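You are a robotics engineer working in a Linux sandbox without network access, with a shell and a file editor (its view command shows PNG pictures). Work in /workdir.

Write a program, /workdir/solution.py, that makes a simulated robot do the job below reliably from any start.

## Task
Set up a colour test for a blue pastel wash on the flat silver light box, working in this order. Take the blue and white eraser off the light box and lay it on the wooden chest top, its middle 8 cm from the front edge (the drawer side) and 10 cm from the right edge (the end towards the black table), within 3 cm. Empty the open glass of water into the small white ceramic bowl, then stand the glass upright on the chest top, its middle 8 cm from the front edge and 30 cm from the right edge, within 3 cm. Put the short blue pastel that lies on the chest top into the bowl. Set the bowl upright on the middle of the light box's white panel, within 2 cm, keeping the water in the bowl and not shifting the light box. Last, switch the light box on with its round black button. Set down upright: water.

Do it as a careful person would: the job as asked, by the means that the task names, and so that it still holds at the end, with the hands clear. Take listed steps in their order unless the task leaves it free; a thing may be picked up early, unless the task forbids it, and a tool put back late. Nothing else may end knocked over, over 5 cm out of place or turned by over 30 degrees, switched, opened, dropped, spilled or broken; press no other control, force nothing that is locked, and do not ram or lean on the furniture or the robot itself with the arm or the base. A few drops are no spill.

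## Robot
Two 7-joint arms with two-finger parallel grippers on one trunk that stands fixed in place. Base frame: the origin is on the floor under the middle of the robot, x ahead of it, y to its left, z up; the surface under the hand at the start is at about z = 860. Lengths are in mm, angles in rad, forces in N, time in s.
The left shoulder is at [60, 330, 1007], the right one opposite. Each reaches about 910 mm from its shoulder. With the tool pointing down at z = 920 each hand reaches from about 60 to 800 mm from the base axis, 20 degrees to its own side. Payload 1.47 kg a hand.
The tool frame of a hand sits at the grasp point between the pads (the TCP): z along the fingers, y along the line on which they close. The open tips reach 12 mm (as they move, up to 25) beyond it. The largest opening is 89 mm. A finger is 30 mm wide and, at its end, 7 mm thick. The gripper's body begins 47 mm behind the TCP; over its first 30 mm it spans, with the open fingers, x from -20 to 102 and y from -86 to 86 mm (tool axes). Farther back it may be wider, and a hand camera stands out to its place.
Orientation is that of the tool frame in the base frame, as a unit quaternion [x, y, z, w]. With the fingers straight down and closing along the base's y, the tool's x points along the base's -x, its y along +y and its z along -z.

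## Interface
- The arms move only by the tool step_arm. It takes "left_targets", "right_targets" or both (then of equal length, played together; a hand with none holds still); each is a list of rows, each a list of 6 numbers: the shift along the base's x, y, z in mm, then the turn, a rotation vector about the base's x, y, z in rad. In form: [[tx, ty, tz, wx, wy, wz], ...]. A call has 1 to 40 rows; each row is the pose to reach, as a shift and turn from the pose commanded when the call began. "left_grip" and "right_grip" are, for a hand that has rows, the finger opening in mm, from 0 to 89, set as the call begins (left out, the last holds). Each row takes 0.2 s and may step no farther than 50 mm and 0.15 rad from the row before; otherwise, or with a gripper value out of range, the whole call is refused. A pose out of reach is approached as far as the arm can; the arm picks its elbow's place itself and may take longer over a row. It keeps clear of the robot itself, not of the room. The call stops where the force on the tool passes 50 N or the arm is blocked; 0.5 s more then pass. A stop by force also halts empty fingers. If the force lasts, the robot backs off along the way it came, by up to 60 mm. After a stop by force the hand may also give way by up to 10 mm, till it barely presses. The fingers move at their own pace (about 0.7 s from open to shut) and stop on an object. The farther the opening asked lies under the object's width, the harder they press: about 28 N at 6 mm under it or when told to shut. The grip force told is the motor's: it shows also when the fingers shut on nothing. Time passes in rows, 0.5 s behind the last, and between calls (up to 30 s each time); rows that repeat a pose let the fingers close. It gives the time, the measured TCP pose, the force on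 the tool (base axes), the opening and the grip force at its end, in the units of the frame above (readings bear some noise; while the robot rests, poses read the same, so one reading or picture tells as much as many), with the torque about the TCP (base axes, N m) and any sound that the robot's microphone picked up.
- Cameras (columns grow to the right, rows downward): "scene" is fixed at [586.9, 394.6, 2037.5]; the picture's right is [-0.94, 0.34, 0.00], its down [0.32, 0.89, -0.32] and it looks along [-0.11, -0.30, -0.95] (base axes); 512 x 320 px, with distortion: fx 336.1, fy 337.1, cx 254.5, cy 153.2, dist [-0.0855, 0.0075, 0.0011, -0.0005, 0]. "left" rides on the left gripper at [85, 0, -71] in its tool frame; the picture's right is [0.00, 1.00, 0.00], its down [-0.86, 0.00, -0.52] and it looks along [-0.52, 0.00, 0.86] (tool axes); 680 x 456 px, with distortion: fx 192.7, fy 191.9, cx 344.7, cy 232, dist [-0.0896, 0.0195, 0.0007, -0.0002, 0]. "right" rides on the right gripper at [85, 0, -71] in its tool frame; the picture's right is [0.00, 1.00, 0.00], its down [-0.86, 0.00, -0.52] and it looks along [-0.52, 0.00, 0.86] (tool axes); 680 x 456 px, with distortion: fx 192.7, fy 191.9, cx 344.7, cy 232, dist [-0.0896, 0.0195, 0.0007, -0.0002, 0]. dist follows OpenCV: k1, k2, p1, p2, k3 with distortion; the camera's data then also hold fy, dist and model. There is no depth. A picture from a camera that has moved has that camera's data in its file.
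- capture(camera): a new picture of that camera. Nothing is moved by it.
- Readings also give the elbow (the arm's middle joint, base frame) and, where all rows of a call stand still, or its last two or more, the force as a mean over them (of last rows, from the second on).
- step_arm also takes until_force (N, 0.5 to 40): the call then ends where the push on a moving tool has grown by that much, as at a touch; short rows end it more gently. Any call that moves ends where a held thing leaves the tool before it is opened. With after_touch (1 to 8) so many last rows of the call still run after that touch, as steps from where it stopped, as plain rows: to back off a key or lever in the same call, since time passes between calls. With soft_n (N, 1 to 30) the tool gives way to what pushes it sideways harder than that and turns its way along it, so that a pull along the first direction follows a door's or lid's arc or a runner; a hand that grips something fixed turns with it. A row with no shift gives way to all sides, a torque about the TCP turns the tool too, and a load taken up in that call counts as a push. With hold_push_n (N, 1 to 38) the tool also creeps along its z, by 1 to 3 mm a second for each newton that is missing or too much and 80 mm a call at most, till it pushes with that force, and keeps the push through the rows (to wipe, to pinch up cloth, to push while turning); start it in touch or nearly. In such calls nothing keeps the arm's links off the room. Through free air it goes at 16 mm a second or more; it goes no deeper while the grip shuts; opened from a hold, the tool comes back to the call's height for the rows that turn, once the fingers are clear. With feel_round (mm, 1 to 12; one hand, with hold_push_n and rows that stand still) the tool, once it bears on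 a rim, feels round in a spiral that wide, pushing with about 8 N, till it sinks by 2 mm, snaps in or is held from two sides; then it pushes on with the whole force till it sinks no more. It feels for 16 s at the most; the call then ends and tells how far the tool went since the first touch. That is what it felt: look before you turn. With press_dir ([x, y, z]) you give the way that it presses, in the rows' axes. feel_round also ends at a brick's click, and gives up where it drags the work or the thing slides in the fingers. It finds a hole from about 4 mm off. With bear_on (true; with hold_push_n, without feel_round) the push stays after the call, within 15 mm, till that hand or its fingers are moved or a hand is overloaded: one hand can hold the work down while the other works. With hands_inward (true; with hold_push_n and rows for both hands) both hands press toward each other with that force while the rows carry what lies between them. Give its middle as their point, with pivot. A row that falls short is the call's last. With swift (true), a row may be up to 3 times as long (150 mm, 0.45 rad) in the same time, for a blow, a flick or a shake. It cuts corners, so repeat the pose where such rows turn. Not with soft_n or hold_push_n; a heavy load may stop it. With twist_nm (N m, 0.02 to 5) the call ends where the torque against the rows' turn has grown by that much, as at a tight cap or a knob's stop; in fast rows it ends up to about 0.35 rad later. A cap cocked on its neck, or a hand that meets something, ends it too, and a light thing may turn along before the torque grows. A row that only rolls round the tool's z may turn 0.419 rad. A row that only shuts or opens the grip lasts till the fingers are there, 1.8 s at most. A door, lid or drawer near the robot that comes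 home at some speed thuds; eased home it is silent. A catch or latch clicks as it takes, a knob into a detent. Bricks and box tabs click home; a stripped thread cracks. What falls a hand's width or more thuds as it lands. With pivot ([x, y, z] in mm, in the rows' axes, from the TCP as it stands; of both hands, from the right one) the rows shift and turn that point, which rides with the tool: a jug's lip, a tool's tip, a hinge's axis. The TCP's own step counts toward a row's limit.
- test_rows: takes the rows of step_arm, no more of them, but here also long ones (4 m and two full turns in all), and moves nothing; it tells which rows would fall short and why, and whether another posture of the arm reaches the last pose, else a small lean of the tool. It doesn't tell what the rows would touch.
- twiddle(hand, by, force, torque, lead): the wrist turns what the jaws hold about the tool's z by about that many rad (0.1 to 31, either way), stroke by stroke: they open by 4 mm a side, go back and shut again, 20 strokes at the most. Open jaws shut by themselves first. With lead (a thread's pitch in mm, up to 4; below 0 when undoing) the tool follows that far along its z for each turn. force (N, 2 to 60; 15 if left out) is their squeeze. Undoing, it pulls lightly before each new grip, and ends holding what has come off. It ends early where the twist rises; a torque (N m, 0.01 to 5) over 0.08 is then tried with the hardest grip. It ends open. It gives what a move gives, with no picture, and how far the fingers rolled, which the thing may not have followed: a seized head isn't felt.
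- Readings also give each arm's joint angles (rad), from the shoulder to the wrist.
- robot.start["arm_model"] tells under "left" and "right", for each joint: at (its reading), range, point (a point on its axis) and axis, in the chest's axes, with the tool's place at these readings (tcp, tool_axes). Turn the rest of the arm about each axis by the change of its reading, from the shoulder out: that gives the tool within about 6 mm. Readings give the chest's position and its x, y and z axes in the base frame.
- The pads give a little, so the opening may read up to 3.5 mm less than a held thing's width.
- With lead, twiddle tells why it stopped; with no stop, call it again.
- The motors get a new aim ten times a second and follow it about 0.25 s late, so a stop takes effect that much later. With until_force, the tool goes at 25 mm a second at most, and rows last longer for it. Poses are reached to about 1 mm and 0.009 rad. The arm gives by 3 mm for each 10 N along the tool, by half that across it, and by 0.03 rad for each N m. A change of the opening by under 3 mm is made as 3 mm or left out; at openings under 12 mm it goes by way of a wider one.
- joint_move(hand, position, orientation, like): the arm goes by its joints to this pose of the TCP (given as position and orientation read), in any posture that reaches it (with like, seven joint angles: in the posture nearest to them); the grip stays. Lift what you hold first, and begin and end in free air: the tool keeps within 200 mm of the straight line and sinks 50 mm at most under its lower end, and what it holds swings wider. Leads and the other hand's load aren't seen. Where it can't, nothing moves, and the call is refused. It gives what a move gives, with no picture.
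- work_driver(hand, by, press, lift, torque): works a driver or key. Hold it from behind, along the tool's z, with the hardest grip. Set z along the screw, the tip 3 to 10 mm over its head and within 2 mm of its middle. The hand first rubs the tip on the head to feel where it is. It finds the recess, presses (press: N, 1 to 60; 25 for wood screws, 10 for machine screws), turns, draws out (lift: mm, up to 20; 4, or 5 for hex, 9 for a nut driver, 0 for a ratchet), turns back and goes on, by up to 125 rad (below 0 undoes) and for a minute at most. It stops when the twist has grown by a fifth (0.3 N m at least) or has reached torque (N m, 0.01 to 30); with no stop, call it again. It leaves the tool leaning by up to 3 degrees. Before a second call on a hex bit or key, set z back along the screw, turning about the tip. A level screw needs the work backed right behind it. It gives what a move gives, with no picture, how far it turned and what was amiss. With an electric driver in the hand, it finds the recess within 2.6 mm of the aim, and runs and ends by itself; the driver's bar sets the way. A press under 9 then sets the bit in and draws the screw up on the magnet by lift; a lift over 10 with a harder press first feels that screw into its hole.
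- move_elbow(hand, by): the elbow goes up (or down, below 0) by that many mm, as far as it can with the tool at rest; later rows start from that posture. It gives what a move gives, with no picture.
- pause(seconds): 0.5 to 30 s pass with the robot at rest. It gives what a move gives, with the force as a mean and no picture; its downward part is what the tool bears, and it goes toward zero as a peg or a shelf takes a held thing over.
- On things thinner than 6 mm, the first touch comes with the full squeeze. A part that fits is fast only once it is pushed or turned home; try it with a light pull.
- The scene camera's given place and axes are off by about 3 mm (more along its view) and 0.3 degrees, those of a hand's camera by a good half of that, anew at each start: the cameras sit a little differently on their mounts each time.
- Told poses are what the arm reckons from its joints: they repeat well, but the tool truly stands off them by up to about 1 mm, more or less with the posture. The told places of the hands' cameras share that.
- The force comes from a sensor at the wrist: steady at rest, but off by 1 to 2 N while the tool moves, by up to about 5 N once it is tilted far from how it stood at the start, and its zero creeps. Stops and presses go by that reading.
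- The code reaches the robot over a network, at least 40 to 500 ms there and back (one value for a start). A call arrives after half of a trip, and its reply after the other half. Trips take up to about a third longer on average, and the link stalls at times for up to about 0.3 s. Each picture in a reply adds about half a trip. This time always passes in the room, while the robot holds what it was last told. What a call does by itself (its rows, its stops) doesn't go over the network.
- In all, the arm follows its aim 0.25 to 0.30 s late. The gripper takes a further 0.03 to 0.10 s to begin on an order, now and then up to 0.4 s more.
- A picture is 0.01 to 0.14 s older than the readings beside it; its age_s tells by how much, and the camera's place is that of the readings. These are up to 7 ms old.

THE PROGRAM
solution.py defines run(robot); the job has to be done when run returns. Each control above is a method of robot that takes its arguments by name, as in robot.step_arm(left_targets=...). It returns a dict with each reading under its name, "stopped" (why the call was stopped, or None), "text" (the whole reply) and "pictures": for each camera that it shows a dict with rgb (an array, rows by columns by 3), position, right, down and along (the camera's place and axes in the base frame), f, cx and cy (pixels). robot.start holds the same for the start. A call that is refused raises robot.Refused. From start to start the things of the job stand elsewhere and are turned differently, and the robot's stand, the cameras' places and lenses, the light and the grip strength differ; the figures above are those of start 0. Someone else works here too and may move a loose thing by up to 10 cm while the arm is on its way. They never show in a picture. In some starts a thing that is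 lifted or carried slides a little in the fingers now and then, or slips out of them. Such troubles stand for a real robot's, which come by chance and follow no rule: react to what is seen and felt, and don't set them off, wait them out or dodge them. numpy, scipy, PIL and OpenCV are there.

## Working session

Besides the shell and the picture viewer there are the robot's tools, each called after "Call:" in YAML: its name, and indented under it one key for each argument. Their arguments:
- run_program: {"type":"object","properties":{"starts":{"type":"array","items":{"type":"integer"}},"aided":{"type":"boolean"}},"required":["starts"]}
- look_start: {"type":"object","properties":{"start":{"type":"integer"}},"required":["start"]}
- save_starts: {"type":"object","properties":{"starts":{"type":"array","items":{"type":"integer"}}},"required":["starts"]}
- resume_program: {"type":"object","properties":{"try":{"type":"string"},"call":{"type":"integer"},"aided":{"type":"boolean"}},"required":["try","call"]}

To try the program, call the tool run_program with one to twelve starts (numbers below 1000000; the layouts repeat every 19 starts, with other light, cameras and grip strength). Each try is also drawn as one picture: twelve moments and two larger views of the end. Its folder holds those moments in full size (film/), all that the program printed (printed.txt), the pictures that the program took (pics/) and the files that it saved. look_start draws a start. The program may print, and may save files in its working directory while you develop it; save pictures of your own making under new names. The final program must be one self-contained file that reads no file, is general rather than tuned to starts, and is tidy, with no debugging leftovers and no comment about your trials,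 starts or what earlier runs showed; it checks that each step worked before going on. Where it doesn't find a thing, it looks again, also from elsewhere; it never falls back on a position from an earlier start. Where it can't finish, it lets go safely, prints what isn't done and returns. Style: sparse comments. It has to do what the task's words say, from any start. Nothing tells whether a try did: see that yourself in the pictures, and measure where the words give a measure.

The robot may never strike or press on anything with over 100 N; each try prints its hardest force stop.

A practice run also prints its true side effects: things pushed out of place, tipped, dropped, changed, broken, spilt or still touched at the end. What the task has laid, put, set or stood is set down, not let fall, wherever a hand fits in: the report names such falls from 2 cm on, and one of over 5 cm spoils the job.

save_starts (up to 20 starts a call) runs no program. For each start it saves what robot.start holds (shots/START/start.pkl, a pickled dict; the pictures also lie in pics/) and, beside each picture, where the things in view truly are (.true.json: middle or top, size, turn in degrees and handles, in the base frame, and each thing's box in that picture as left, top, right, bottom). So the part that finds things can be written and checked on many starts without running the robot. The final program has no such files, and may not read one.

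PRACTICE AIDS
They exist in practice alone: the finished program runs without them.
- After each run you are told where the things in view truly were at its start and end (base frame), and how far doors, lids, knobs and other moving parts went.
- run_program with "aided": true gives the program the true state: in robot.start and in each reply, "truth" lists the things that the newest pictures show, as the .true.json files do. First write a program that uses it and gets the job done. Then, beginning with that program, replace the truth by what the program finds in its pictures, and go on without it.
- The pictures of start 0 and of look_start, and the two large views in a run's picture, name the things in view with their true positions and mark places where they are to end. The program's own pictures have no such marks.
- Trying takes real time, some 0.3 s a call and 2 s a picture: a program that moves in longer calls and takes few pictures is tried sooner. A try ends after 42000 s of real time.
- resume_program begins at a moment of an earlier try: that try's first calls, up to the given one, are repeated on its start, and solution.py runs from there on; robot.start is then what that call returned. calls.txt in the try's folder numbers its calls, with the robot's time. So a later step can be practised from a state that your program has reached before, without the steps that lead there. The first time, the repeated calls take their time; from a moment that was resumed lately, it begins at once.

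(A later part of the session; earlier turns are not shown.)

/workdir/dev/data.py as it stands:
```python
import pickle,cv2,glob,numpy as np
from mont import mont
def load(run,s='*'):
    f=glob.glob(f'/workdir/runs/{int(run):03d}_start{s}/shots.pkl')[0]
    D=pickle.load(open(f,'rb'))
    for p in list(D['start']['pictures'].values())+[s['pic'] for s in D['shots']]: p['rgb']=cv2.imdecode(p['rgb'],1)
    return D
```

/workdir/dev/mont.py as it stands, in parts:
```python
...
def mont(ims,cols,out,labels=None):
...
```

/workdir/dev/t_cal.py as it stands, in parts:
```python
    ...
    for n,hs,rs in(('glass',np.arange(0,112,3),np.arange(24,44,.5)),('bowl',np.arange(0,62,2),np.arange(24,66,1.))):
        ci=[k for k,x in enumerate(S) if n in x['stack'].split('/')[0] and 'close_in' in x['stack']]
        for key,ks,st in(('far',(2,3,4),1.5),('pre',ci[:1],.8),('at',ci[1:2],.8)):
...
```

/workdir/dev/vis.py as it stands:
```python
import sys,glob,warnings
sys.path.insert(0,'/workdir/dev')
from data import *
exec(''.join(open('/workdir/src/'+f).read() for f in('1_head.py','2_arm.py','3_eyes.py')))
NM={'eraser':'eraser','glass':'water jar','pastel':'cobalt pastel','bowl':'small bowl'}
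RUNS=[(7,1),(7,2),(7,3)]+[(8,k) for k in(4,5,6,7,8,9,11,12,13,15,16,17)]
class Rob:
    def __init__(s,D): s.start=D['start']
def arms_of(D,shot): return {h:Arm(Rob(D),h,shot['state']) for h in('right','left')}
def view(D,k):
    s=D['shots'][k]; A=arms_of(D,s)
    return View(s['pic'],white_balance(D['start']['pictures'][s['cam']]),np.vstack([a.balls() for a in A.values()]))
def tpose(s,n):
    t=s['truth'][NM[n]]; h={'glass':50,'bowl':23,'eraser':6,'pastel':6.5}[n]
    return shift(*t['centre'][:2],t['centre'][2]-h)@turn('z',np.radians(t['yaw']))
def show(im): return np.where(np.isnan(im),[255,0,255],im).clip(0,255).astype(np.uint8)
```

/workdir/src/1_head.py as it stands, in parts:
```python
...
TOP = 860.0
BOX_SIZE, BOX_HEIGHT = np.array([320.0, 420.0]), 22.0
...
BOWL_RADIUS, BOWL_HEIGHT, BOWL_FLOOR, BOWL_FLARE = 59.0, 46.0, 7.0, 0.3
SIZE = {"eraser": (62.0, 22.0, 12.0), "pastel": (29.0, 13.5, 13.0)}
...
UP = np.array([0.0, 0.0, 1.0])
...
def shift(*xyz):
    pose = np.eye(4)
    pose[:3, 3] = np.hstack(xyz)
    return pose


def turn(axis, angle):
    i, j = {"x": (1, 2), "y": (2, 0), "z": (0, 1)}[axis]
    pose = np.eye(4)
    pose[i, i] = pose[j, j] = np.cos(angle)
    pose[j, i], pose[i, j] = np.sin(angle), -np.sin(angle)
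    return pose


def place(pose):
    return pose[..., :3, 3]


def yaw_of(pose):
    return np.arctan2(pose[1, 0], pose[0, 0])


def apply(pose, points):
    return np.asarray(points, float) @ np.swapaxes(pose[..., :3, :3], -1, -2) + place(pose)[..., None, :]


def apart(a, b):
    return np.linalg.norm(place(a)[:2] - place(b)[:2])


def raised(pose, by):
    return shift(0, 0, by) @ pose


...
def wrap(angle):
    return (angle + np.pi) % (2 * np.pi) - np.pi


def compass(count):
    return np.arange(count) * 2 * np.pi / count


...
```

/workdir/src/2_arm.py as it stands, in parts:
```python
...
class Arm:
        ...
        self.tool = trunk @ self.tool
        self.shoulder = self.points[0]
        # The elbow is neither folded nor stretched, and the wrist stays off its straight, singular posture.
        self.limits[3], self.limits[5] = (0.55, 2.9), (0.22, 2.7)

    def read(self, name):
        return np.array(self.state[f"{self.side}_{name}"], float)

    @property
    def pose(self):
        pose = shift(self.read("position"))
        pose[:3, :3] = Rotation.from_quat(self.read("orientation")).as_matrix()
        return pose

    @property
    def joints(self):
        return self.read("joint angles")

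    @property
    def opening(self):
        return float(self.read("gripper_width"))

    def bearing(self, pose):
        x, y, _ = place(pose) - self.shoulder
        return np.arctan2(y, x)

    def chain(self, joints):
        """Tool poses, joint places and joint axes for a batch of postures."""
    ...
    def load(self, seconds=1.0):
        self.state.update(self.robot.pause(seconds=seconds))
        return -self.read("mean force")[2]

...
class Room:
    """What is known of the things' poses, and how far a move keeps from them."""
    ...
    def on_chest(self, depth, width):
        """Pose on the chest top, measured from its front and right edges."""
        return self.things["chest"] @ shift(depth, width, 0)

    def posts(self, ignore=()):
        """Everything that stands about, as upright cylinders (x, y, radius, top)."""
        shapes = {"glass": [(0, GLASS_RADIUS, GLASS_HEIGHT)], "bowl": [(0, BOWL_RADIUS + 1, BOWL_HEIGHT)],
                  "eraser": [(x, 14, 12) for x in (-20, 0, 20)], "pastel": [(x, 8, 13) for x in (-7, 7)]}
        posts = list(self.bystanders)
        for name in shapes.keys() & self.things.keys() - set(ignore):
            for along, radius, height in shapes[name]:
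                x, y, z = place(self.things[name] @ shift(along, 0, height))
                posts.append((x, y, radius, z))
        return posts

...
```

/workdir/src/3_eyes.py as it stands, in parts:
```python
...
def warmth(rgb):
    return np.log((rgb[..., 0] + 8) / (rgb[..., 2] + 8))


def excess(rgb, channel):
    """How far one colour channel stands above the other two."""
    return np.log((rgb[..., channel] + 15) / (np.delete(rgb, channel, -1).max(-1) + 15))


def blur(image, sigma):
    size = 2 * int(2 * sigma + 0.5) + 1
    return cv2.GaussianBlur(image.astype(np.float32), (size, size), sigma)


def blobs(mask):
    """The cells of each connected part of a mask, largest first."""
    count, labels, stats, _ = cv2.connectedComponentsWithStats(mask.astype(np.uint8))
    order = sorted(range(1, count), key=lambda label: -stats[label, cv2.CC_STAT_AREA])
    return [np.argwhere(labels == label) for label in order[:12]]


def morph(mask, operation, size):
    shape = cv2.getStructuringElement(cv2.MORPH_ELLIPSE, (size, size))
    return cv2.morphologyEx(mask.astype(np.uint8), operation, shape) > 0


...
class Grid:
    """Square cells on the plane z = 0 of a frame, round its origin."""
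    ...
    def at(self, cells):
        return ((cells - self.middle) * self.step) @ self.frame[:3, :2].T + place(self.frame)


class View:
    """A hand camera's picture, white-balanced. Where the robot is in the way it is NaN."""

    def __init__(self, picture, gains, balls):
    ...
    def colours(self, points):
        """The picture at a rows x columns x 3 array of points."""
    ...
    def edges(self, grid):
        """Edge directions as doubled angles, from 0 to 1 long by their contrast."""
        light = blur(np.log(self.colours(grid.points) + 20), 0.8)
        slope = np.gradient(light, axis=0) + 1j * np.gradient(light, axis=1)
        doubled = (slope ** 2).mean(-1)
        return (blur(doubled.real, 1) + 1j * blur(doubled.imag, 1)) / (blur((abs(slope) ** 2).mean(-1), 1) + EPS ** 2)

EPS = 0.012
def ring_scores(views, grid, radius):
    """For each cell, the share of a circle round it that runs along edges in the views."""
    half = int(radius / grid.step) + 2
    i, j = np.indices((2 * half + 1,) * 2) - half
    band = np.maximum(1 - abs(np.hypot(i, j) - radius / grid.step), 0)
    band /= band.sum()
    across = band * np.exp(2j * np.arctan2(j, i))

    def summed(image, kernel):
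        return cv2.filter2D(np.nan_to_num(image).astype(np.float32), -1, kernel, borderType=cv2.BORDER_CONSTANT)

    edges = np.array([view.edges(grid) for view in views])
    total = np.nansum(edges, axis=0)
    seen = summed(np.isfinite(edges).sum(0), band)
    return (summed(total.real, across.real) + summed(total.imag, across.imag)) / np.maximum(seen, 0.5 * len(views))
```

View /workdir/dev/a.png

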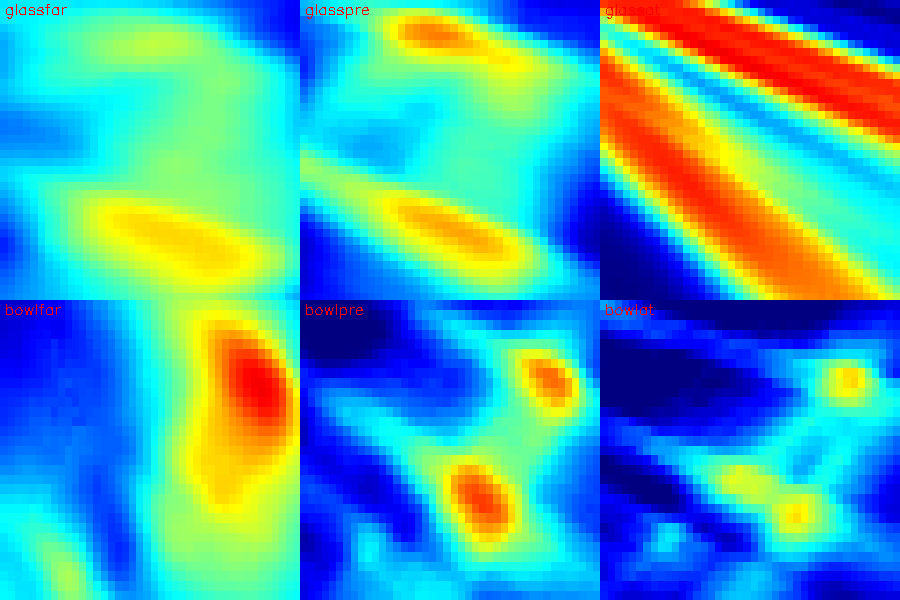

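```bash
cd /workdir/dev; cat > t_ring.py <<'E'
from vis import *
import vis
vis.EPS=0.008
warnings.simplefilter('ignore')
M={'glass':[(33.5,98),(37.5,88),(36,20)],'bowl':[(59.5,44)]}
def sc_(V,c,half,step,rings): 
    return Grid(shift(c),half,step),np.mean([ring_scores(V,Grid(shift(c+h*UP),half,step),r) for r,h in rings],0)
def rep(g,sc,t,ex=None):
    d=np.linalg.norm((g.points-t)[...,:2],axis=-1); far=d>20
    if ex is not None: far&=np.linalg.norm((g.points-ex)[...,:2],axis=-1)>60
    k=np.unravel_index(np.where(d<15,sc,-1).argmax(),sc.shape); f=np.unravel_index(np.where(far,sc,-1).argmax(),sc.shape)
    return ' %2d/%2d e%.0f'%(100*sc[k],100*sc[f],d[k])
for r,s in RUNS:
    D=load(r,s); S=D['shots']; V=[view(D,k) for k in(1,2,3,4)]
    c=np.array(S[4]['truth']['chest top']['top'])+[-4,0,0]
    line='%2d'%s
    for n in M:
        line+=' || '+rep(*sc_(V,c,(300,470),1.5,M[n]),place(tpose(S[4],n)),c+[120,-200,0])+' |'
        for k,x in enumerate(S):
            st=x['stack']
            if (n in st.split('/')[0] and ('close_in' in st or st.endswith('settle/look'))) or (n=='bowl' and (st.endswith('pour/look') or st=='sink_pastel/look')):
                t=place(tpose(x,n)); line+=rep(*sc_([view(D,k)],t,170,1.0,M[n]),t,c+[120,-200,0])
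    print(line)
E
time python t_ring.py
```

```text
 1 ||  57/29 e1 | 73/39 e3 80/37 e4 62/36 e6 ||  90/43 e4 | 93/72 e4 70/71 e3 79/77 e2 88/50 e3 87/74 e4 88/83 e3 90/52 e4 84/65 e4 91/45 e4
 2 ||  55/30 e1 | 74/50 e5 79/50 e3 62/42 e5 ||  93/44 e2 | 95/63 e4 71/67 e4 79/74 e3 85/51 e3 94/58 e1 95/67 e1 82/59 e4 82/50 e5 81/53 e5
 3 ||  54/28 e2 | 74/39 e2 86/46 e4 66/38 e7 ||  94/43 e4 | 94/61 e1 71/69 e3 77/76 e2 72/45 e1 91/50 e4 86/50 e4 85/55 e3 80/60 e3 80/52 e4
 4 ||  48/23 e4 | 70/33 e3 75/40 e1 65/34 e5 ||  90/38 e2 | 94/61 e3 67/69 e3 78/77 e2 74/48 e6 93/53 e2 93/61 e2 93/48 e3 90/71 e2 90/43 e4
 5 ||  50/34 e5 | 70/50 e2 75/33 e7 61/38 e3 ||  88/39 e3 | 61/46 e5 66/72 e4 76/79 e2 84/45 e6 93/61 e1 95/64 e1 89/37 e2 74/45 e4 82/51 e1
 6 ||  57/31 e2 | 72/33 e1 80/48 e5 63/45 e5 ||  90/47 e2 |  0/39 e15 66/65 e1 87/56 e2 70/57 e1 89/48 e2 91/43 e4 85/53 e5 83/60 e3 86/53 e5
 7 ||  53/29 e2 | 77/42 e2 82/44 e2 69/38 e1 ||  88/37 e1 | 95/84 e2 73/72 e3 78/73 e2 57/46 e9 91/47 e4 92/53 e5 93/52 e0 91/67 e2 89/45 e2
 8 ||  50/28 e1 | 68/42 e0 80/41 e2 63/40 e4 ||  84/37 e1 | 91/73 e3 69/78 e1 80/75 e1 86/50 e7 86/69 e2 90/67 e1 88/47 e4 80/62 e9 82/42 e7
 9 ||  57/25 e2 | 75/37 e4 83/40 e3 64/41 e5 ||  86/34 e1 | 93/75 e3 71/76 e0 81/79 e1 81/48 e3 87/43 e2 95/43 e1 88/94 e2 84/60 e5 86/53 e1
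11 ||  54/29 e4 | 69/36 e5 80/32 e4 59/38 e8 ||  92/38 e2 | 96/79 e6 71/64 e2 79/79 e2 85/54 e2 87/48 e4 82/53 e3 88/57 e3 85/51 e2 89/54 e4
12 ||  54/30 e4 | 72/34 e1 75/41 e1 ||  86/40 e3 | 93/51 e2
13 ||  51/32 e3 | 67/60 e3 71/43 e1 61/38 e2 ||  90/34 e2 |  0/69 e14 73/79 e1 86/78 e3 66/54 e2 88/55 e3 87/51 e3 92/47 e4 87/52 e2 79/50 e4
15 ||  53/29 e2 | 75/47 e3 75/49 e5 69/40 e6 ||  88/41 e2 | 91/51 e5 73/71 e4 84/71 e2 78/50 e6 92/41 e3 93/40 e3 82/46 e5 77/60 e8 86/49 e3
16 ||  57/29 e2 | 75/33 e2 80/42 e2 67/43 e6 ||  91/36 e2 | 89/67 e2 74/76 e1 86/75 e1 81/42 e2 69/86 e4 78/68 e5 92/41 e2 76/50 e1 83/44 e1
17 ||  52/24 e2 | 75/37 e4 79/35 e4 65/42 e6 ||  88/38 e2 | 94/69 e4 68/63 e2 80/76 e1 88/52 e2 90/83 e4 92/86 e5 89/38 e4 79/42 e8 88/52 e4
real	0m28.621s
user	0m42.798s
sys	0m2.098s
```

```bash
cd /workdir; python - <<'E'
p='/workdir/src/3_eyes.py'; s=open(p).read()
a=s.index('        doubled = (slope'); b=s.index('EPS = ')
s=s[:a]+'''        doubled, energy = (slope ** 2).mean(-1), blur((abs(slope) ** 2).mean(-1), 1)
        crest = cv2.dilate(np.nan_to_num(energy), np.ones((CREST, CREST)))
        return (blur(doubled.real, 1) + 1j * blur(doubled.imag, 1)) / (crest + EPS ** 2)

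CREST = 3
'''+s[b:]
s=s.replace('0.5 * len(views)','0.7 * len(views)')
open(p,'w').write(s)
E
cd dev; sed -i 's/^vis.EPS=0.008/vis.EPS=float(sys.argv[1]); vis.CREST=int(sys.argv[2])/; s/for r,s in RUNS:/for r,s in RUNS[::2]:/' t_ring.py; python t_ring.py 0.006 3; echo; python t_ring.py 0.006 5
```

```text
 1 ||  41/20 e4 | 55/28 e3 47/24 e2 42/24 e4 ||  70/28 e4 | 78/47 e4 55/46 e3 66/54 e3 65/34 e4 65/38 e4 64/38 e2 71/28 e2 66/36 e4 75/33 e3
 3 ||  38/18 e2 | 51/23 e3 51/24 e4 50/27 e6 ||  71/27 e3 | 71/44 e1 56/50 e4 60/51 e2 49/24 e1 67/33 e3 62/37 e3 62/40 e2 57/39 e4 54/40 e6
 5 ||  37/23 e5 | 52/26 e4 46/19 e3 44/26 e5 ||  70/26 e3 | 38/27 e4 51/50 e2 63/61 e2 63/29 e5 72/33 e1 77/34 e1 74/24 e2 52/27 e4 64/40 e3
 7 ||  31/21 e0 | 54/25 e2 49/29 e0 52/24 e1 ||  68/26 e1 | 84/39 e2 60/48 e2 66/54 e2 43/30 e10 70/28 e6 71/26 e5 76/32 e0 72/38 e2 68/34 e1
 9 ||  41/18 e2 | 54/24 e1 51/22 e1 46/28 e4 ||  64/24 e1 | 70/41 e3 57/50 e2 61/58 e1 62/32 e3 66/27 e1 75/31 e1 70/47 e1 64/32 e3 55/31 e4
12 ||  40/21 e2 | 53/25 e1 47/24 e1 ||  69/30 e3 | 69/33 e3
15 ||  39/19 e2 | 53/28 e2 48/26 e4 50/26 e5 ||  66/24 e2 | 74/34 e5 53/48 e5 60/51 e1 60/35 e5 72/25 e1 70/26 e1 63/30 e5 55/33 e8 61/35 e5
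17 ||  38/17 e5 | 55/24 e2 48/21 e4 45/28 e7 ||  64/27 e3 | 71/41 e4 51/42 e4 60/50 e4 70/29 e2 65/42 e1 69/47 e6 67/26 e4 55/29 e6 68/39 e4

 1 ||  33/17 e3 | 47/23 e3 42/20 e4 36/20 e4 ||  65/23 e4 | 73/41 e4 48/40 e3 62/45 e3 57/30 e4 58/34 e4 55/33 e4 64/24 e4 60/31 e4 67/28 e3
 3 ||  32/16 e2 | 43/21 e3 47/21 e4 44/22 e6 ||  66/21 e3 | 63/40 e1 51/45 e4 52/46 e2 41/20 e1 59/31 e3 54/33 e4 55/35 e2 50/34 e4 47/34 e6
 5 ||  30/19 e5 | 44/23 e4 40/15 e3 37/22 e4 ||  64/21 e3 | 36/24 e4 45/44 e4 58/57 e2 49/26 e6 67/29 e1 73/30 e1 68/20 e2 45/23 e3 58/35 e3
 7 ||  25/17 e2 | 46/20 e1 45/25 e0 46/20 e1 ||  62/20 e1 | 77/35 e2 52/38 e2 61/49 e2 37/28 e10 61/24 e2 63/22 e5 70/25 e0 67/31 e2 60/30 e1
 9 ||  34/15 e2 | 47/20 e1 46/18 e4 38/22 e4 ||  57/20 e1 | 63/37 e3 52/41 e2 56/52 e1 53/28 e3 60/24 e1 69/27 e1 61/44 e1 59/30 e3 51/27 e4
12 ||  34/18 e2 | 47/22 e1 42/22 e0 ||  62/25 e3 | 59/27 e3
15 ||  34/16 e2 | 44/25 e2 42/22 e4 44/21 e5 ||  61/21 e2 | 65/32 e6 48/43 e5 50/47 e1 55/31 e5 65/21 e3 64/22 e3 59/25 e5 50/30 e8 57/30 e5
17 ||  32/14 e5 | 47/19 e2 43/20 e4 36/23 e5 ||  57/22 e3 | 66/37 e4 45/36 e4 53/44 e4 63/27 e2 53/38 e1 60/43 e6 59/22 e4 47/26 e6 60/32 e4
```

```bash
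cd /workdir/dev; cat > t_err.py <<'E'
from vis import *
import vis
vis.EPS=0.006
warnings.simplefilter('ignore')
M={'glass':[(33.5,98),(37.5,88),(36,20)],'bowl':[(59.5,44)]}
ims=[];lab=[]
for r,s in RUNS[::2]:
    D=load(r,s); S=D['shots']; line='%2d'%s
    for n in ['bowl']:
        for k,x in enumerate(S):
            st=x['stack']
            if k in(2,4) or (n in st.split('/')[0] and ('close_in' in st or st.endswith('settle/look'))) or st=='sink_pastel/look':
                T=tpose(x,n); t=place(T); v=view(D,k); g=Grid(shift(t),80,1.)
                sc=np.mean([ring_scores([v],Grid(shift(t+h*UP),80,1.),r) for r,h in M[n]],0)
                e=g.at(np.array(np.unravel_index(sc.argmax(),sc.shape)))-t
                line+=' (%d,%d)'%tuple(np.round(e@T[:3,:3])[:2])
                if s in(15,17) and k>2:
                    g=Grid(shift(t+44*UP),80,0.7); im=show(v.colours(g.points)).copy()
                    for a in compass(24):
                        for o,c in((0*e,(255,0,0)),(e,(0,255,0))): cv2.circle(im,tuple(int(round(x)) for x in(g.middle[1]+(o[1]+59.5*np.cos(a))/.7,g.middle[0]+(o[0]+59.5*np.sin(a))/.7)),1,c,-1)
                    ims.append(im); lab.append(f'{s} {k}')
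    print(line)
mont(ims,6,'a.png',lab)
E
python t_err.py
```

```text
 1 (-3,4) (-3,2) (1,3) (0,2) (2,2) (4,2) (3,1)
 3 (1,1) (2,0) (-2,2) (-2,2) (-2,0) (-4,-1) (-6,-2)
 5 (3,-1) (3,-1) (-1,-1) (-1,-1) (2,-2) (3,-3) (2,-2)
 7 (0,1) (-1,-3) (6,-2) (5,-1) (0,0) (2,0) (-1,0)
 9 (1,-1) (-1,-2) (0,-1) (0,-1) (1,0) (3,0) (3,-2)
12 (1,0) (2,1)
15 (-1,-2) (0,2) (0,1) (0,1) (-5,2) (-8,3) (-5,2)
17 (-4,1) (-1,6) (0,1) (2,6) (-3,-3) (-3,-5) (-2,-3)
```

View /workdir/dev/a.png

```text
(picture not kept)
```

```bash
cd /workdir/dev; cat > t_err.py <<'E'
from vis import *
import vis
vis.EPS=0.006
warnings.simplefilter('ignore')
C={'bowl':[[(r,h)] for r,h in((59.5,44),(58,46),(59.5,46),(61,44),(59,48),(57,47))],
   'glass':[[(33.5,98),(37.5,88),(36,20)],[(34,99),(38,88),(36,20)],[(33.5,99),(36,20)],[(33.5,99)],[(34,100),(38,90),(35,24),(37,6)],[(33,100),(38,90),(35,22)]]}
E={}
for r,s in RUNS:
    D=load(r,s); S=D['shots']
    for n in C:
        c=0
        for k,x in enumerate(S):
            st=x['stack']
            if (n in st.split('/')[0] and ('close_in' in st or st.endswith('settle/look'))) or (st=='sink_pastel/look' and n=='bowl'):
                t=place(tpose(x,n)); v=view(D,k); g=Grid(shift(t),75,1.); y=arms_of(D,x)[x['cam']].pose[:3,1]; y[2]=0; y/=np.linalg.norm(y)
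                for i,rings in enumerate(C[n]):
                    sc=np.mean([ring_scores([v],Grid(shift(t+h*UP),75,1.),r) for r,h in rings],0)
                    for sg in(.5,2,3.5):
                        b=blur(sc,sg); e=g.at(np.array(np.unravel_index(b.argmax(),sc.shape)))-t
                        E.setdefault((n,i,sg),{}).setdefault(c,[]).append((e@y,e@np.cross(UP,y)))
                c+=1
for (n,i,sg),e in E.items(): print(n,C[n][i],sg,' | '.join('%.1f %.1f m%.0f'%(*np.sqrt(np.mean(np.square(a),0)),abs(np.array(a)[:,0]).max()) for a in e.values()))
E
python t_err.py
```

```text
bowl [(59.5, 44)] 0.5 1.6 2.6 m4 | 1.3 3.4 m3 | 2.8 1.4 m5 | 4.3 1.6 m8 | 3.3 2.0 m6
bowl [(59.5, 44)] 2 1.7 2.3 m4 | 1.3 2.7 m4 | 2.9 1.6 m5 | 4.2 1.4 m8 | 3.0 1.7 m5
bowl [(59.5, 44)] 3.5 1.6 2.5 m3 | 1.4 3.0 m4 | 2.7 1.5 m6 | 4.4 1.6 m10 | 2.8 1.8 m5
bowl [(58, 46)] 0.5 1.7 2.5 m4 | 1.5 2.4 m3 | 3.3 2.3 m6 | 4.7 2.5 m10 | 2.8 2.3 m5
bowl [(58, 46)] 2 1.3 1.9 m3 | 1.4 1.7 m3 | 2.9 2.2 m6 | 4.6 2.1 m10 | 2.7 2.3 m5
bowl [(58, 46)] 3.5 1.4 1.4 m3 | 1.2 1.6 m3 | 2.6 2.2 m6 | 5.1 2.2 m13 | 3.1 2.2 m6
bowl [(59.5, 46)] 0.5 1.3 1.9 m3 | 0.9 2.4 m1 | 3.5 1.7 m8 | 5.2 1.5 m11 | 4.0 2.7 m8
bowl [(59.5, 46)] 2 1.5 1.8 m3 | 1.3 1.9 m4 | 3.4 1.8 m8 | 5.8 1.6 m13 | 4.1 2.2 m8
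bowl [(59.5, 46)] 3.5 1.6 1.7 m4 | 1.4 1.9 m3 | 3.3 2.0 m8 | 6.5 1.3 m16 | 3.9 2.3 m8
bowl [(61, 44)] 0.5 1.3 3.8 m3 | 1.0 4.3 m2 | 3.4 1.7 m7 | 4.7 2.0 m9 | 4.0 1.8 m7
bowl [(61, 44)] 2 1.4 3.4 m4 | 1.0 3.7 m3 | 3.3 1.7 m7 | 5.0 1.9 m11 | 4.0 1.6 m7
bowl [(61, 44)] 3.5 1.5 3.6 m3 | 1.4 3.7 m3 | 3.3 1.8 m8 | 5.7 1.9 m14 | 3.8 2.1 m8
bowl [(59, 48)] 0.5 1.4 2.6 m4 | 1.1 2.8 m2 | 4.5 2.4 m9 | 7.7 3.5 m15 | 5.6 3.0 m9
bowl [(59, 48)] 2 1.3 2.2 m4 | 0.8 2.4 m1 | 4.4 2.5 m9 | 8.1 3.1 m16 | 5.2 2.8 m9
bowl [(59, 48)] 3.5 1.5 2.1 m3 | 1.3 2.4 m3 | 4.4 2.6 m10 | 9.0 2.6 m19 | 5.4 3.2 m10
bowl [(57, 47)] 0.5 1.7 3.4 m3 | 1.5 3.3 m4 | 3.5 3.0 m7 | 5.0 3.7 m11 | 2.6 2.7 m5
bowl [(57, 47)] 2 1.6 2.9 m3 | 1.6 2.3 m4 | 3.2 2.9 m7 | 5.2 3.4 m11 | 2.9 2.7 m6
bowl [(57, 47)] 3.5 1.6 2.3 m3 | 1.5 2.2 m3 | 3.0 2.7 m7 | 5.6 3.2 m13 | 3.2 2.9 m6
glass [(33.5, 98), (37.5, 88), (36, 20)] 0.5 1.4 2.2 m3 | 1.4 1.7 m4 | 1.8 4.6 m3
glass [(33.5, 98), (37.5, 88), (36, 20)] 2 1.4 2.0 m3 | 1.7 1.6 m4 | 1.7 4.0 m3
glass [(33.5, 98), (37.5, 88), (36, 20)] 3.5 1.3 2.2 m3 | 1.8 1.3 m4 | 1.6 3.5 m3
glass [(34, 99), (38, 88), (36, 20)] 0.5 1.5 2.0 m3 | 1.5 1.5 m4 | 1.6 3.6 m3
glass [(34, 99), (38, 88), (36, 20)] 2 1.5 2.0 m3 | 1.7 1.6 m4 | 1.6 3.0 m3
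glass [(34, 99), (38, 88), (36, 20)] 3.5 1.4 2.0 m3 | 1.9 1.4 m4 | 1.6 3.1 m3
glass [(33.5, 99), (36, 20)] 0.5 1.7 2.1 m3 | 1.4 1.5 m4 | 1.9 3.2 m3
glass [(33.5, 99), (36, 20)] 2 1.6 1.8 m4 | 1.7 1.4 m4 | 1.6 2.7 m3
glass [(33.5, 99), (36, 20)] 3.5 1.4 1.6 m4 | 1.6 1.1 m4 | 1.7 2.1 m3
glass [(33.5, 99)] 0.5 1.7 2.1 m3 | 2.9 2.4 m7 | 1.8 3.4 m3
glass [(33.5, 99)] 2 1.6 1.6 m4 | 2.7 1.9 m7 | 1.7 2.5 m3
glass [(33.5, 99)] 3.5 1.6 1.5 m4 | 2.1 1.6 m6 | 1.7 1.8 m4
glass [(34, 100), (38, 90), (35, 24), (37, 6)] 0.5 1.5 1.4 m3 | 1.9 1.8 m4 | 1.6 2.2 m3
glass [(34, 100), (38, 90), (35, 24), (37, 6)] 2 1.5 1.9 m3 | 2.0 1.5 m4 | 1.7 2.5 m3
glass [(34, 100), (38, 90), (35, 24), (37, 6)] 3.5 1.4 2.4 m3 | 1.8 1.4 m4 | 1.7 2.7 m3
glass [(33, 100), (38, 90), (35, 22)] 0.5 1.7 1.9 m4 | 1.6 1.5 m3 | 1.6 3.3 m3
glass [(33, 100), (38, 90), (35, 22)] 2 1.5 1.7 m4 | 1.8 1.5 m4 | 1.7 2.8 m3
glass [(33, 100), (38, 90), (35, 22)] 3.5 1.5 1.6 m4 | 1.9 1.4 m4 | 1.6 2.3 m3
```

```bash
cd /workdir/dev; python - <<'E'
s=open('t_err.py').read()
a=s.index("C={"); b=s.index("E={}")
s=s[:a]+"C={'bowl':[[(r,45)] for r in(57.5,58.5,59.5,60.5)],'glass':[[(33.5,100),(36,20)]]}\n"+s[b:]
a=s.index("                    sc=np.mean"); b=s.index("                        E.setdefault")
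s=s[:a]+'''                    scs=[np.mean([ring_scores([v],Grid(shift(t+(h+dz)*UP),75,1.),r) for r,h in rings],0) for dz in(-4,-2,0,2,4)]
                    for sg in(1,2,3):
                        b=np.max([blur(sc,sg) for sc in scs],0); e=g.at(np.array(np.unravel_index(b.argmax(),b.shape)))-t
'''+s[b:]
open('t_err.py','w').write(s)
E
python t_err.py
```

```text
bowl [(57.5, 45)] 1 1.7 3.0 m4 | 1.5 3.8 m3 | 2.7 2.9 m5 | 2.7 3.1 m4 | 1.3 2.5 m3
bowl [(57.5, 45)] 2 1.7 3.0 m4 | 1.4 3.3 m3 | 2.1 2.6 m4 | 2.5 2.9 m4 | 1.4 2.4 m3
bowl [(57.5, 45)] 3 1.6 2.7 m3 | 1.3 2.7 m3 | 1.9 2.5 m3 | 1.9 2.2 m4 | 2.5 2.5 m7
bowl [(58.5, 45)] 1 1.5 2.1 m4 | 1.4 2.3 m3 | 2.6 2.4 m6 | 1.3 2.1 m2 | 1.8 2.0 m4
bowl [(58.5, 45)] 2 1.5 2.0 m3 | 1.3 2.2 m3 | 1.9 2.0 m4 | 1.5 1.6 m2 | 1.6 1.9 m3
bowl [(58.5, 45)] 3 1.6 1.9 m3 | 1.4 1.9 m3 | 2.2 2.0 m4 | 2.0 1.6 m3 | 2.9 2.1 m8
bowl [(59.5, 45)] 1 1.6 2.0 m4 | 1.5 3.1 m3 | 2.0 1.7 m5 | 2.3 1.7 m5 | 3.0 1.9 m6
bowl [(59.5, 45)] 2 1.6 2.3 m4 | 1.5 2.9 m4 | 2.7 1.9 m6 | 2.2 1.5 m5 | 2.8 1.9 m5
bowl [(59.5, 45)] 3 1.6 2.6 m4 | 1.4 3.2 m4 | 2.9 1.6 m6 | 2.2 1.6 m5 | 2.9 2.1 m6
bowl [(60.5, 45)] 1 1.4 3.3 m3 | 1.6 4.2 m4 | 2.8 1.7 m5 | 2.7 1.9 m6 | 4.6 2.3 m9
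bowl [(60.5, 45)] 2 1.6 3.1 m4 | 1.2 4.0 m3 | 3.2 2.0 m6 | 2.8 2.2 m5 | 4.2 2.2 m8
bowl [(60.5, 45)] 3 1.6 3.8 m4 | 1.5 4.2 m3 | 3.4 2.1 m6 | 3.3 2.4 m7 | 3.5 2.4 m6
glass [(33.5, 100), (36, 20)] 1 1.8 2.7 m4 | 1.5 2.1 m3 | 1.7 3.1 m3
glass [(33.5, 100), (36, 20)] 2 1.6 2.5 m3 | 1.7 1.7 m4 | 1.7 3.0 m3
glass [(33.5, 100), (36, 20)] 3 1.4 2.3 m3 | 1.6 1.6 m4 | 1.8 2.9 m3
```

```bash
cd /workdir; python - <<'E'
p='/workdir/src/3_eyes.py'; s=open(p).read()
s=s.replace('np.ones((CREST, CREST))','np.ones((3, 3))').replace('EPS ** 2','0.006 ** 2')
s=s[:s.index('CREST = 3')]+'''
def share(views, points, measure):
    """Mean of a measure of colour over the views that show each point; 0 where none does."""
    colours = np.array([view.colours(points) for view in views])
    seen = np.isfinite(colours[..., 0])
    return np.where(seen, measure(colours), 0).sum(0) / np.maximum(seen.sum(0), 1)


def ring_scores(views, grid, radius, height):
    """For each cell, how well a circle above it runs along edges in the views."""
    half = int(radius / grid.step) + 2
    i, j = np.indices((2 * half + 1,) * 2) - half
    band = np.maximum(1 - abs(np.hypot(i, j) - radius / grid.step), 0)
    band /= band.sum()
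    across = band * np.exp(2j * np.arctan2(j, i))

    def summed(image, kernel):
        return cv2.filter2D(image.astype(np.float32), -1, kernel)[half:-half, half:-half]

    wider = Grid(grid.frame @ shift(0, 0, height), (grid.middle + half - 0.5) * grid.step, grid.step)
    edges = np.array([view.edges(wider) for view in views])
    total, seen = np.nansum(edges, axis=0), summed(np.isfinite(edges).sum(0), band)
    return (summed(total.real, across.real) + summed(total.imag, across.imag)) / np.maximum(seen, 0.7 * len(views))


def fit_rings(views, grid, rings, allowed=True):
    """Score and pose of the best match of circles (radius, height) on one axis."""
    scores = blur(np.mean([ring_scores(views, grid, *circle) for circle in rings], axis=0), 2 / grid.step) * allowed
    return scores.max(), grid.peak(scores)


def rectangle(grid, cells):
    """Middle pose and size of the rectangle round the cells, its x axis as near to the base's as can be."""
    points = grid.at(cells)
    frame = turn("z", wrap(4 * np.radians(cv2.minAreaRect(points[:, :2].astype(np.float32))[2])) / 4)
    local = points @ frame[:3, :3]
    return frame @ shift((local.min(0) + local.max(0)) / 2), np.ptp(local, axis=0)[:2]


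# ---------------------------------------------------------------- finding things

RINGS = {"glass": ((33.5, 99), (37.5, 89), (36, 20)), "bowl": ((58.5, 45),), "jar": ((29, 131),)}
LEAST_SCORE = {"glass": 0.25, "bowl": 0.35, "jar": 0.33}


def find_chest(views):
    """Pose of the wooden top's front right corner and the top's depth and width, or None."""
    grid = Grid(shift(550, 0, TOP), (550, 850), 2.5)
    wood = share(views, grid.points, lambda rgb: (warmth(rgb) > 0.2) & (rgb[..., 0] > 65)) > 0.55
    for cells in blobs(morph(morph(wood, cv2.MORPH_OPEN, 3), cv2.MORPH_CLOSE, 13))[:1]:
        middle, size = rectangle(grid, cells)
        if (size > BOX_SIZE).all():
            return middle @ shift(-size / 2, 0), size
    return None


def find_box(views, room):
    """Poses of the light box's top, x pointing away from the button's side, and of its button, or None."""
    grid = Grid(raised(room.middle, BOX_HEIGHT), room.chest_size / 2 - 5, 2.0)
    grey = share(views, grid.points, lambda rgb: warmth(rgb) < 0.16) > 0.5
    outlines, _ = cv2.findContours(morph(grey, cv2.MORPH_OPEN, 13).astype(np.uint8), cv2.RETR_EXTERNAL, cv2.CHAIN_APPROX_NONE)
    solid = cv2.drawContours(np.zeros(grey.shape, np.uint8), outlines, -1, 1, cv2.FILLED)
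    inset = 70.0
    for cells in blobs(cv2.distanceTransform(solid, cv2.DIST_L2, 5) * grid.step > inset)[:1]:
        box, size = rectangle(grid, cells)
        if np.allclose(np.sort(size) + 2 * inset, BOX_SIZE, atol=14):
            box = box @ turn("z", np.pi / 2 * (size[0] > size[1]))
            top = Grid(raised(box, 2), BOX_SIZE / 2 - 8, 1.0)
            light = share(views, top.points, lambda rgb: np.log(rgb.max(-1) + 20))
            border = (abs(apply(np.linalg.inv(box), top.points)[..., :2]) > BOX_SIZE / 2 - 35).any(-1)
            dark = (blur(light, 9) - blur(light, 3.5)) * (border & morph(light > 0, cv2.MORPH_ERODE, 25))
            if dark.max() > 0.15:
                button = top.peak(dark)
                return box @ turn("z", np.pi * ((place(button) - place(box)) @ box[:3, 0] > 0)), button
    return None


def find_bystanders(views, room):
    """The closed jar and the green sprayer as upright cylinders (x, y, radius, top)."""
    grid = Grid(room.middle, room.chest_size / 2, 2.0)
    posts = []
    score, jar = fit_rings(views, grid, RINGS["jar"])
    if score > LEAST_SCORE["jar"]:
        posts.append((*place(jar)[:2], 38, TOP + 132))
    green = blur(np.mean([share(views, grid.points + height * UP, lambda rgb: excess(rgb, 1) > 0.2)
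                          for height in (15, 60, 110)], axis=0), 8)
    if green.max() > 0.5:
        posts.append((*place(grid.peak(green))[:2], 54, TOP + 226))
    return posts


def find_round(views, room, name, near, reach):
    """Pose of the glass's or the bowl's foot within reach of a pose, or None."""
    matches = []
    for level in (TOP, TOP + BOX_HEIGHT):
        grid = Grid(raised(near, level - near[2, 3]), reach, 1.0 if len(views) == 1 else 1.5)
        allowed = room.floor(grid.points) == level
        for x, y, radius, _ in room.posts(ignore=[name, "glass", *SIZE]):
            allowed &= np.linalg.norm(grid.points[..., :2] - (x, y), axis=-1) > radius + 20
        if name == "bowl":
            allowed &= blur(share(views, grid.points + BOWL_HEIGHT * UP, warmth), 15 / grid.step) < 0.27
        if allowed.any():
            matches.append(fit_rings(views, grid, RINGS[name], allowed))
    score, pose = max(matches, key=lambda match: match[0], default=(0, None))
    LOG.append(score)
    if score < LEAST_SCORE[name]:
        return None
    if name == "bowl":
        # Seen at a slant, a small error in the camera's height shifts the rim; its known size sets that right.
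        matches = [fit_rings(views, Grid(raised(pose, by), 14, 1.0), RINGS[name]) for by in (-4, -2, 0, 2, 4)]
        pose[:2, 3] = max(matches, key=lambda match: match[0])[1][:2, 3]
    return shift(place(pose))

LOG = []

def find_blue(views, room, name, near, reach):
    """Pose of the eraser's or the pastel's foot, x along it, within reach of a pose, or None."""
    grid = Grid(near, reach, 1.0)
    height = SIZE[name][2]
    matches = []
    for level in (TOP, TOP + BOX_HEIGHT):
        points = grid.points + (level + height / 2 - near[2, 3]) * UP
        blue = share(views, points, lambda rgb: excess(rgb, 2) > 0.25) >= 0.5
        for cells in blobs(morph(morph(blue, cv2.MORPH_CLOSE, 5), cv2.MORPH_OPEN, 3)):
            patch = points[tuple(cells.T)]
            moments = cv2.moments(cv2.convexHull(patch[:, :2].astype(np.float32)))
            area = max(moments["m00"], 1)
            middle = np.array([moments["m10"] / area, moments["m01"] / area, level])
            slant = np.zeros(2) if len(views) > 1 else (middle - views[0].eye)[:2] / (views[0].eye[2] - level)
            least, most = {"eraser": (530, 1400), "pastel": (130, 530)}[name]
            LOG.append(area / (1 + 0.45 * np.linalg.norm(slant)))
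            if least < area / (1 + 0.45 * np.linalg.norm(slant)) < most and room.floor(middle[None])[0] == level:
                spread = np.array([[moments["mu20"], moments["mu11"]], [moments["mu11"], moments["mu02"]]]) / area
                x, y = np.linalg.eigh(spread - np.outer(slant, slant) * height ** 2 / 14)[1][:, 1]
                matches.append(shift(middle) @ turn("z", yaw_of(near) + wrap(2 * (np.arctan2(y, x) - yaw_of(near))) / 2))
    pose = min(matches, key=lambda match: apart(match, near), default=None)
    if name == "eraser" and pose is not None:
        pose = pose @ shift(11 * max((1, -1), key=lambda side: white_end(views, pose @ shift(31 * side, 0, height))), 0, 0)
    return pose


def white_end(views, pose):
    """How well the three edges of the eraser's bare end show round a pose."""
    grid = Grid(pose, 20, 1.0)
    edges = np.nansum([view.edges(grid).real for view in views], axis=0)
    sides, ends = -edges[13:28].mean(0), edges[:, 13:28].mean(1)
    return sides[6:13].max() + sides[28:35].max() + min(ends[5:14].max(), ends[27:36].max())
'''
s=s.replace('''place(self.frame)

''','''place(self.frame)

    def peak(self, values):
        return self.frame @ shift((np.unravel_index(values.argmax(), values.shape) - self.middle) * self.step, 0)

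''',1)
open(p,'w').write(s)
p='/workdir/src/2_arm.py'; s=open(p).read()
s=s.replace('''    def posts(self''','''    @property
    def middle(self):
        return self.on_chest(*self.chest_size / 2)

    def floor(self, points):
        """Height of what lies under each point: the light box, the chest top, or 0 beside the chest."""
        def over(pose, size):
            return (abs(apply(np.linalg.inv(pose), points)[..., :2]) < size / 2).all(-1)

        return TOP * over(self.middle, self.chest_size) + BOX_HEIGHT * over(self.things["box"], BOX_SIZE)

    def posts(self''',1)
open(p,'w').write(s)
E
cd dev; cat > t_survey.py <<'E'
from vis import *
import vis,time
for r,s in RUNS:
    D=load(r,s); S=D['shots']; t0=time.time()
    ks=(1,2,3,4,6) if r==8 else (1,2,3,4)
    V=[view(D,k) for k in ks]; T=S[4]['truth']; c=np.array(T['chest top']['top'])+[-264,-430,0]
    f=lambda p,t:'(%d,%d)'%tuple(np.round(place(p)[:2]-np.array(t)[:2])) if p is not None else 'NONE'
    room=Room(); line='%2d'%s
    if r==8: p,z=find_chest([V[0],V[-1]]); line+=f' rough{f(p,c)}'
    room.things['chest'],room.chest_size=p,z=find_chest(V); line+=f' chest{f(p,c)}{z.round()} {np.degrees(yaw_of(p)):.1f}'
    b=find_box(V,room); room.things['box']=b[0]; line+=f' box{f(b[0],T["light box"]["centre"])} {np.degrees(yaw_of(b[0])):.1f} but{f(b[1],T["light box power button"]["centre"])}'
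    room.bystanders=find_bystanders(V,room); line+=' by'+''.join('(%d,%d)'%(x-c[0],y-c[1]) for x,y,_,_ in room.bystanders)
    for n in('bowl','glass','eraser','pastel'):
        LOG.clear(); p=(find_blue if n in SIZE else find_round)(V,room,n,room.middle,room.chest_size/2); t=tpose(S[4],n)
        line+=f' {n[0]}{f(p,place(t))}'+(' %.2f'%LOG[0] if n not in SIZE else '')
        if p is not None:
            room.things[n]=p
            if n in SIZE: line+='%d°'%np.degrees(wrap(2*(yaw_of(p)-yaw_of(t)))/2)
    print(line,[int(a) for a in LOG],'%.1fs'%(time.time()-t0))
E
python t_survey.py
```

```text
 1 chest(5,0)[522. 862.] 0.0 box(2,-1) -0.6 but(3,1) by(382,231)(386,85) b(3,2) 0.64 g(1,1) 0.39 e(4,6)0° p(3,2)0° [995, 302, 847, 317] 3.0s
 2 chest(5,2)[520. 855.] 0.0 box(0,-2) 0.0 but(1,1) by(379,232)(383,88) b(2,2) 0.57 g(0,0) 0.38 e(0,5)0° p(1,3)0° [973, 283, 764, 255] 2.8s
 3 chest(5,2)[520. 852.] 0.0 box(0,-4) 0.0 but(2,0) by(379,230)(385,86) b(3,2) 0.58 g(2,0) 0.35 e(1,2)0° p(1,0)-2° [1031, 306, 810, 115, 2] 2.7s
 4 rough(2,2) chest(2,-2)[520. 858.] 0.0 box(0,-7) 0.0 but(0,-2) by(378,228)(384,82) b(2,-2) 0.61 g(0,-2) 0.32 e(-1,0)0° p(0,-1)-2° [674, 266, 715, 71] 3.3s
 5 rough(5,2) chest(5,2)[522. 860.] 0.0 box(4,0) 0.0 but(4,2) by(380,230)(386,84) b(3,2) 0.62 g(4,2) 0.33 e(3,6)-2° p(3,2)-1° [279, 308, 88, 739, 66] 3.2s
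 6 rough(2,-2) chest(2,-2)[528. 865.] 0.0 box(0,-1) 0.0 but(1,1) by(380,230)(386,86) b(0,1) 0.56 g(0,0) 0.37 e(1,6)1° p(1,1)-2° [564, 288, 750, 36, 13] 3.4s
 7 rough(2,0) chest(2,0)[520. 860.] 0.0 box(0,-3) 0.0 but(0,1) by(378,230)(384,86) b(0,2) 0.62 g(0,1) 0.31 e(0,6)2° p(-1,1)0° [646, 316, 747, 11] 3.3s
 8 rough(5,8) chest(8,-2)[526. 855.] 0.4 box(3,-8) 0.4 but(4,-3) by(380,228)(387,82) b(5,0) 0.55 g(3,0) 0.34 e(3,1)0° p(3,-1)-1° [628, 300, 7, 726, 34] 3.4s
 9 rough(2,5) chest(2,0)[530. 860.] 0.0 box(2,-3) 0.0 but(2,1) by(379,230)(387,82) b(2,1) 0.58 g(2,0) 0.38 e(1,5)-1° p(0,0)1° [554, 262, 785, 204] 3.4s
11 rough(2,0) chest(5,-2)[532. 868.] 0.0 box(6,-1) 0.0 but(4,1) by(383,229)(389,81) b(3,0) 0.56 g(4,-1) 0.37 e(5,6)0° p(3,-1)1° [325, 336, 68, 755, 41] 3.5s
12 rough(5,2) chest(5,2)[525. 855.] 0.0 box(2,-2) 0.0 but(4,-1) by(379,230)(387,84) b(4,0) 0.60 g(2,0) 0.36 e(2,2)0° p(2,1)0° [540, 262, 758] 3.7s
13 rough(2,2) chest(2,2)[530. 862.] 0.0 box(4,1) 0.0 but(2,3) by(381,231)(387,83) b(2,3) 0.63 g(1,1) 0.34 e(3,8)0° p(2,3)-1° [598, 276, 783, 21] 3.6s
15 rough(2,5) chest(2,0)[535. 855.] 0.0 box(-3,-6) 0.0 but(0,0) by(378,231)(386,85) b(1,1) 0.60 g(0,2) 0.34 e(-2,2)2° p(-1,0)0° [674, 288, 775] 3.6s
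16 rough(2,2) chest(2,2)[532. 872.] 0.0 box(2,5) 0.0 but(1,5) by(380,232)(386,84) b(1,5) 0.61 g(1,2) 0.37 e(1,12)-2° p(1,3)0° [230, 265, 19, 732, 11] 3.6s
17 rough(5,0) chest(5,-2)[530. 868.] 0.0 box(3,-1) 0.0 but(2,2) by(382,229)(388,81) b(2,0) 0.55 g(1,-1) 0.34 e(2,8)-1° p(3,0)-1° [585, 302, 806, 136] 3.6s
```

```bash
cd /workdir/dev; python - <<'E'
from vis import *
warnings.simplefilter('ignore')
px=[];py=[];ims=[]
for r,s in RUNS[3:]:
    D=load(r,s); S=D['shots']; T=S[4]['truth']; g=Grid(shift(*T['light box']['centre'][:2],882),(180,230),1.)
    e=np.nanmean([view(D,k).edges(g).real for k in(1,2,3,4,6)],0)
    px.append(np.nanmean(e[:,80:-80],1)); py.append(-np.nanmean(e[80:-80],0))
    if s in(4,5,6):
        for k in(7,8,11):
            ims.append(show(view(D,k).colours(Grid(tpose(S[k],'eraser')@shift(0,0,12),(50,35),0.25).points)))
for p,h in((px,180),(py,230)):
    m=np.mean(p,0); print([(i-h,round(float(m[i]),2)) for i in range(1,len(m)-1) if m[i]>m[i-1] and m[i]>m[i+1] and m[i]>0.2])
mont(ims[:5],5,'a.png')
E
```

```text
[(-173, 0.31), (-157, 0.69), (-119, 0.66), (139, 0.57), (160, 0.63), (168, 0.54)]
[(-222, 0.36), (-208, 0.65), (-187, 0.67), (189, 0.45), (207, 0.5), (219, 0.34)]
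```

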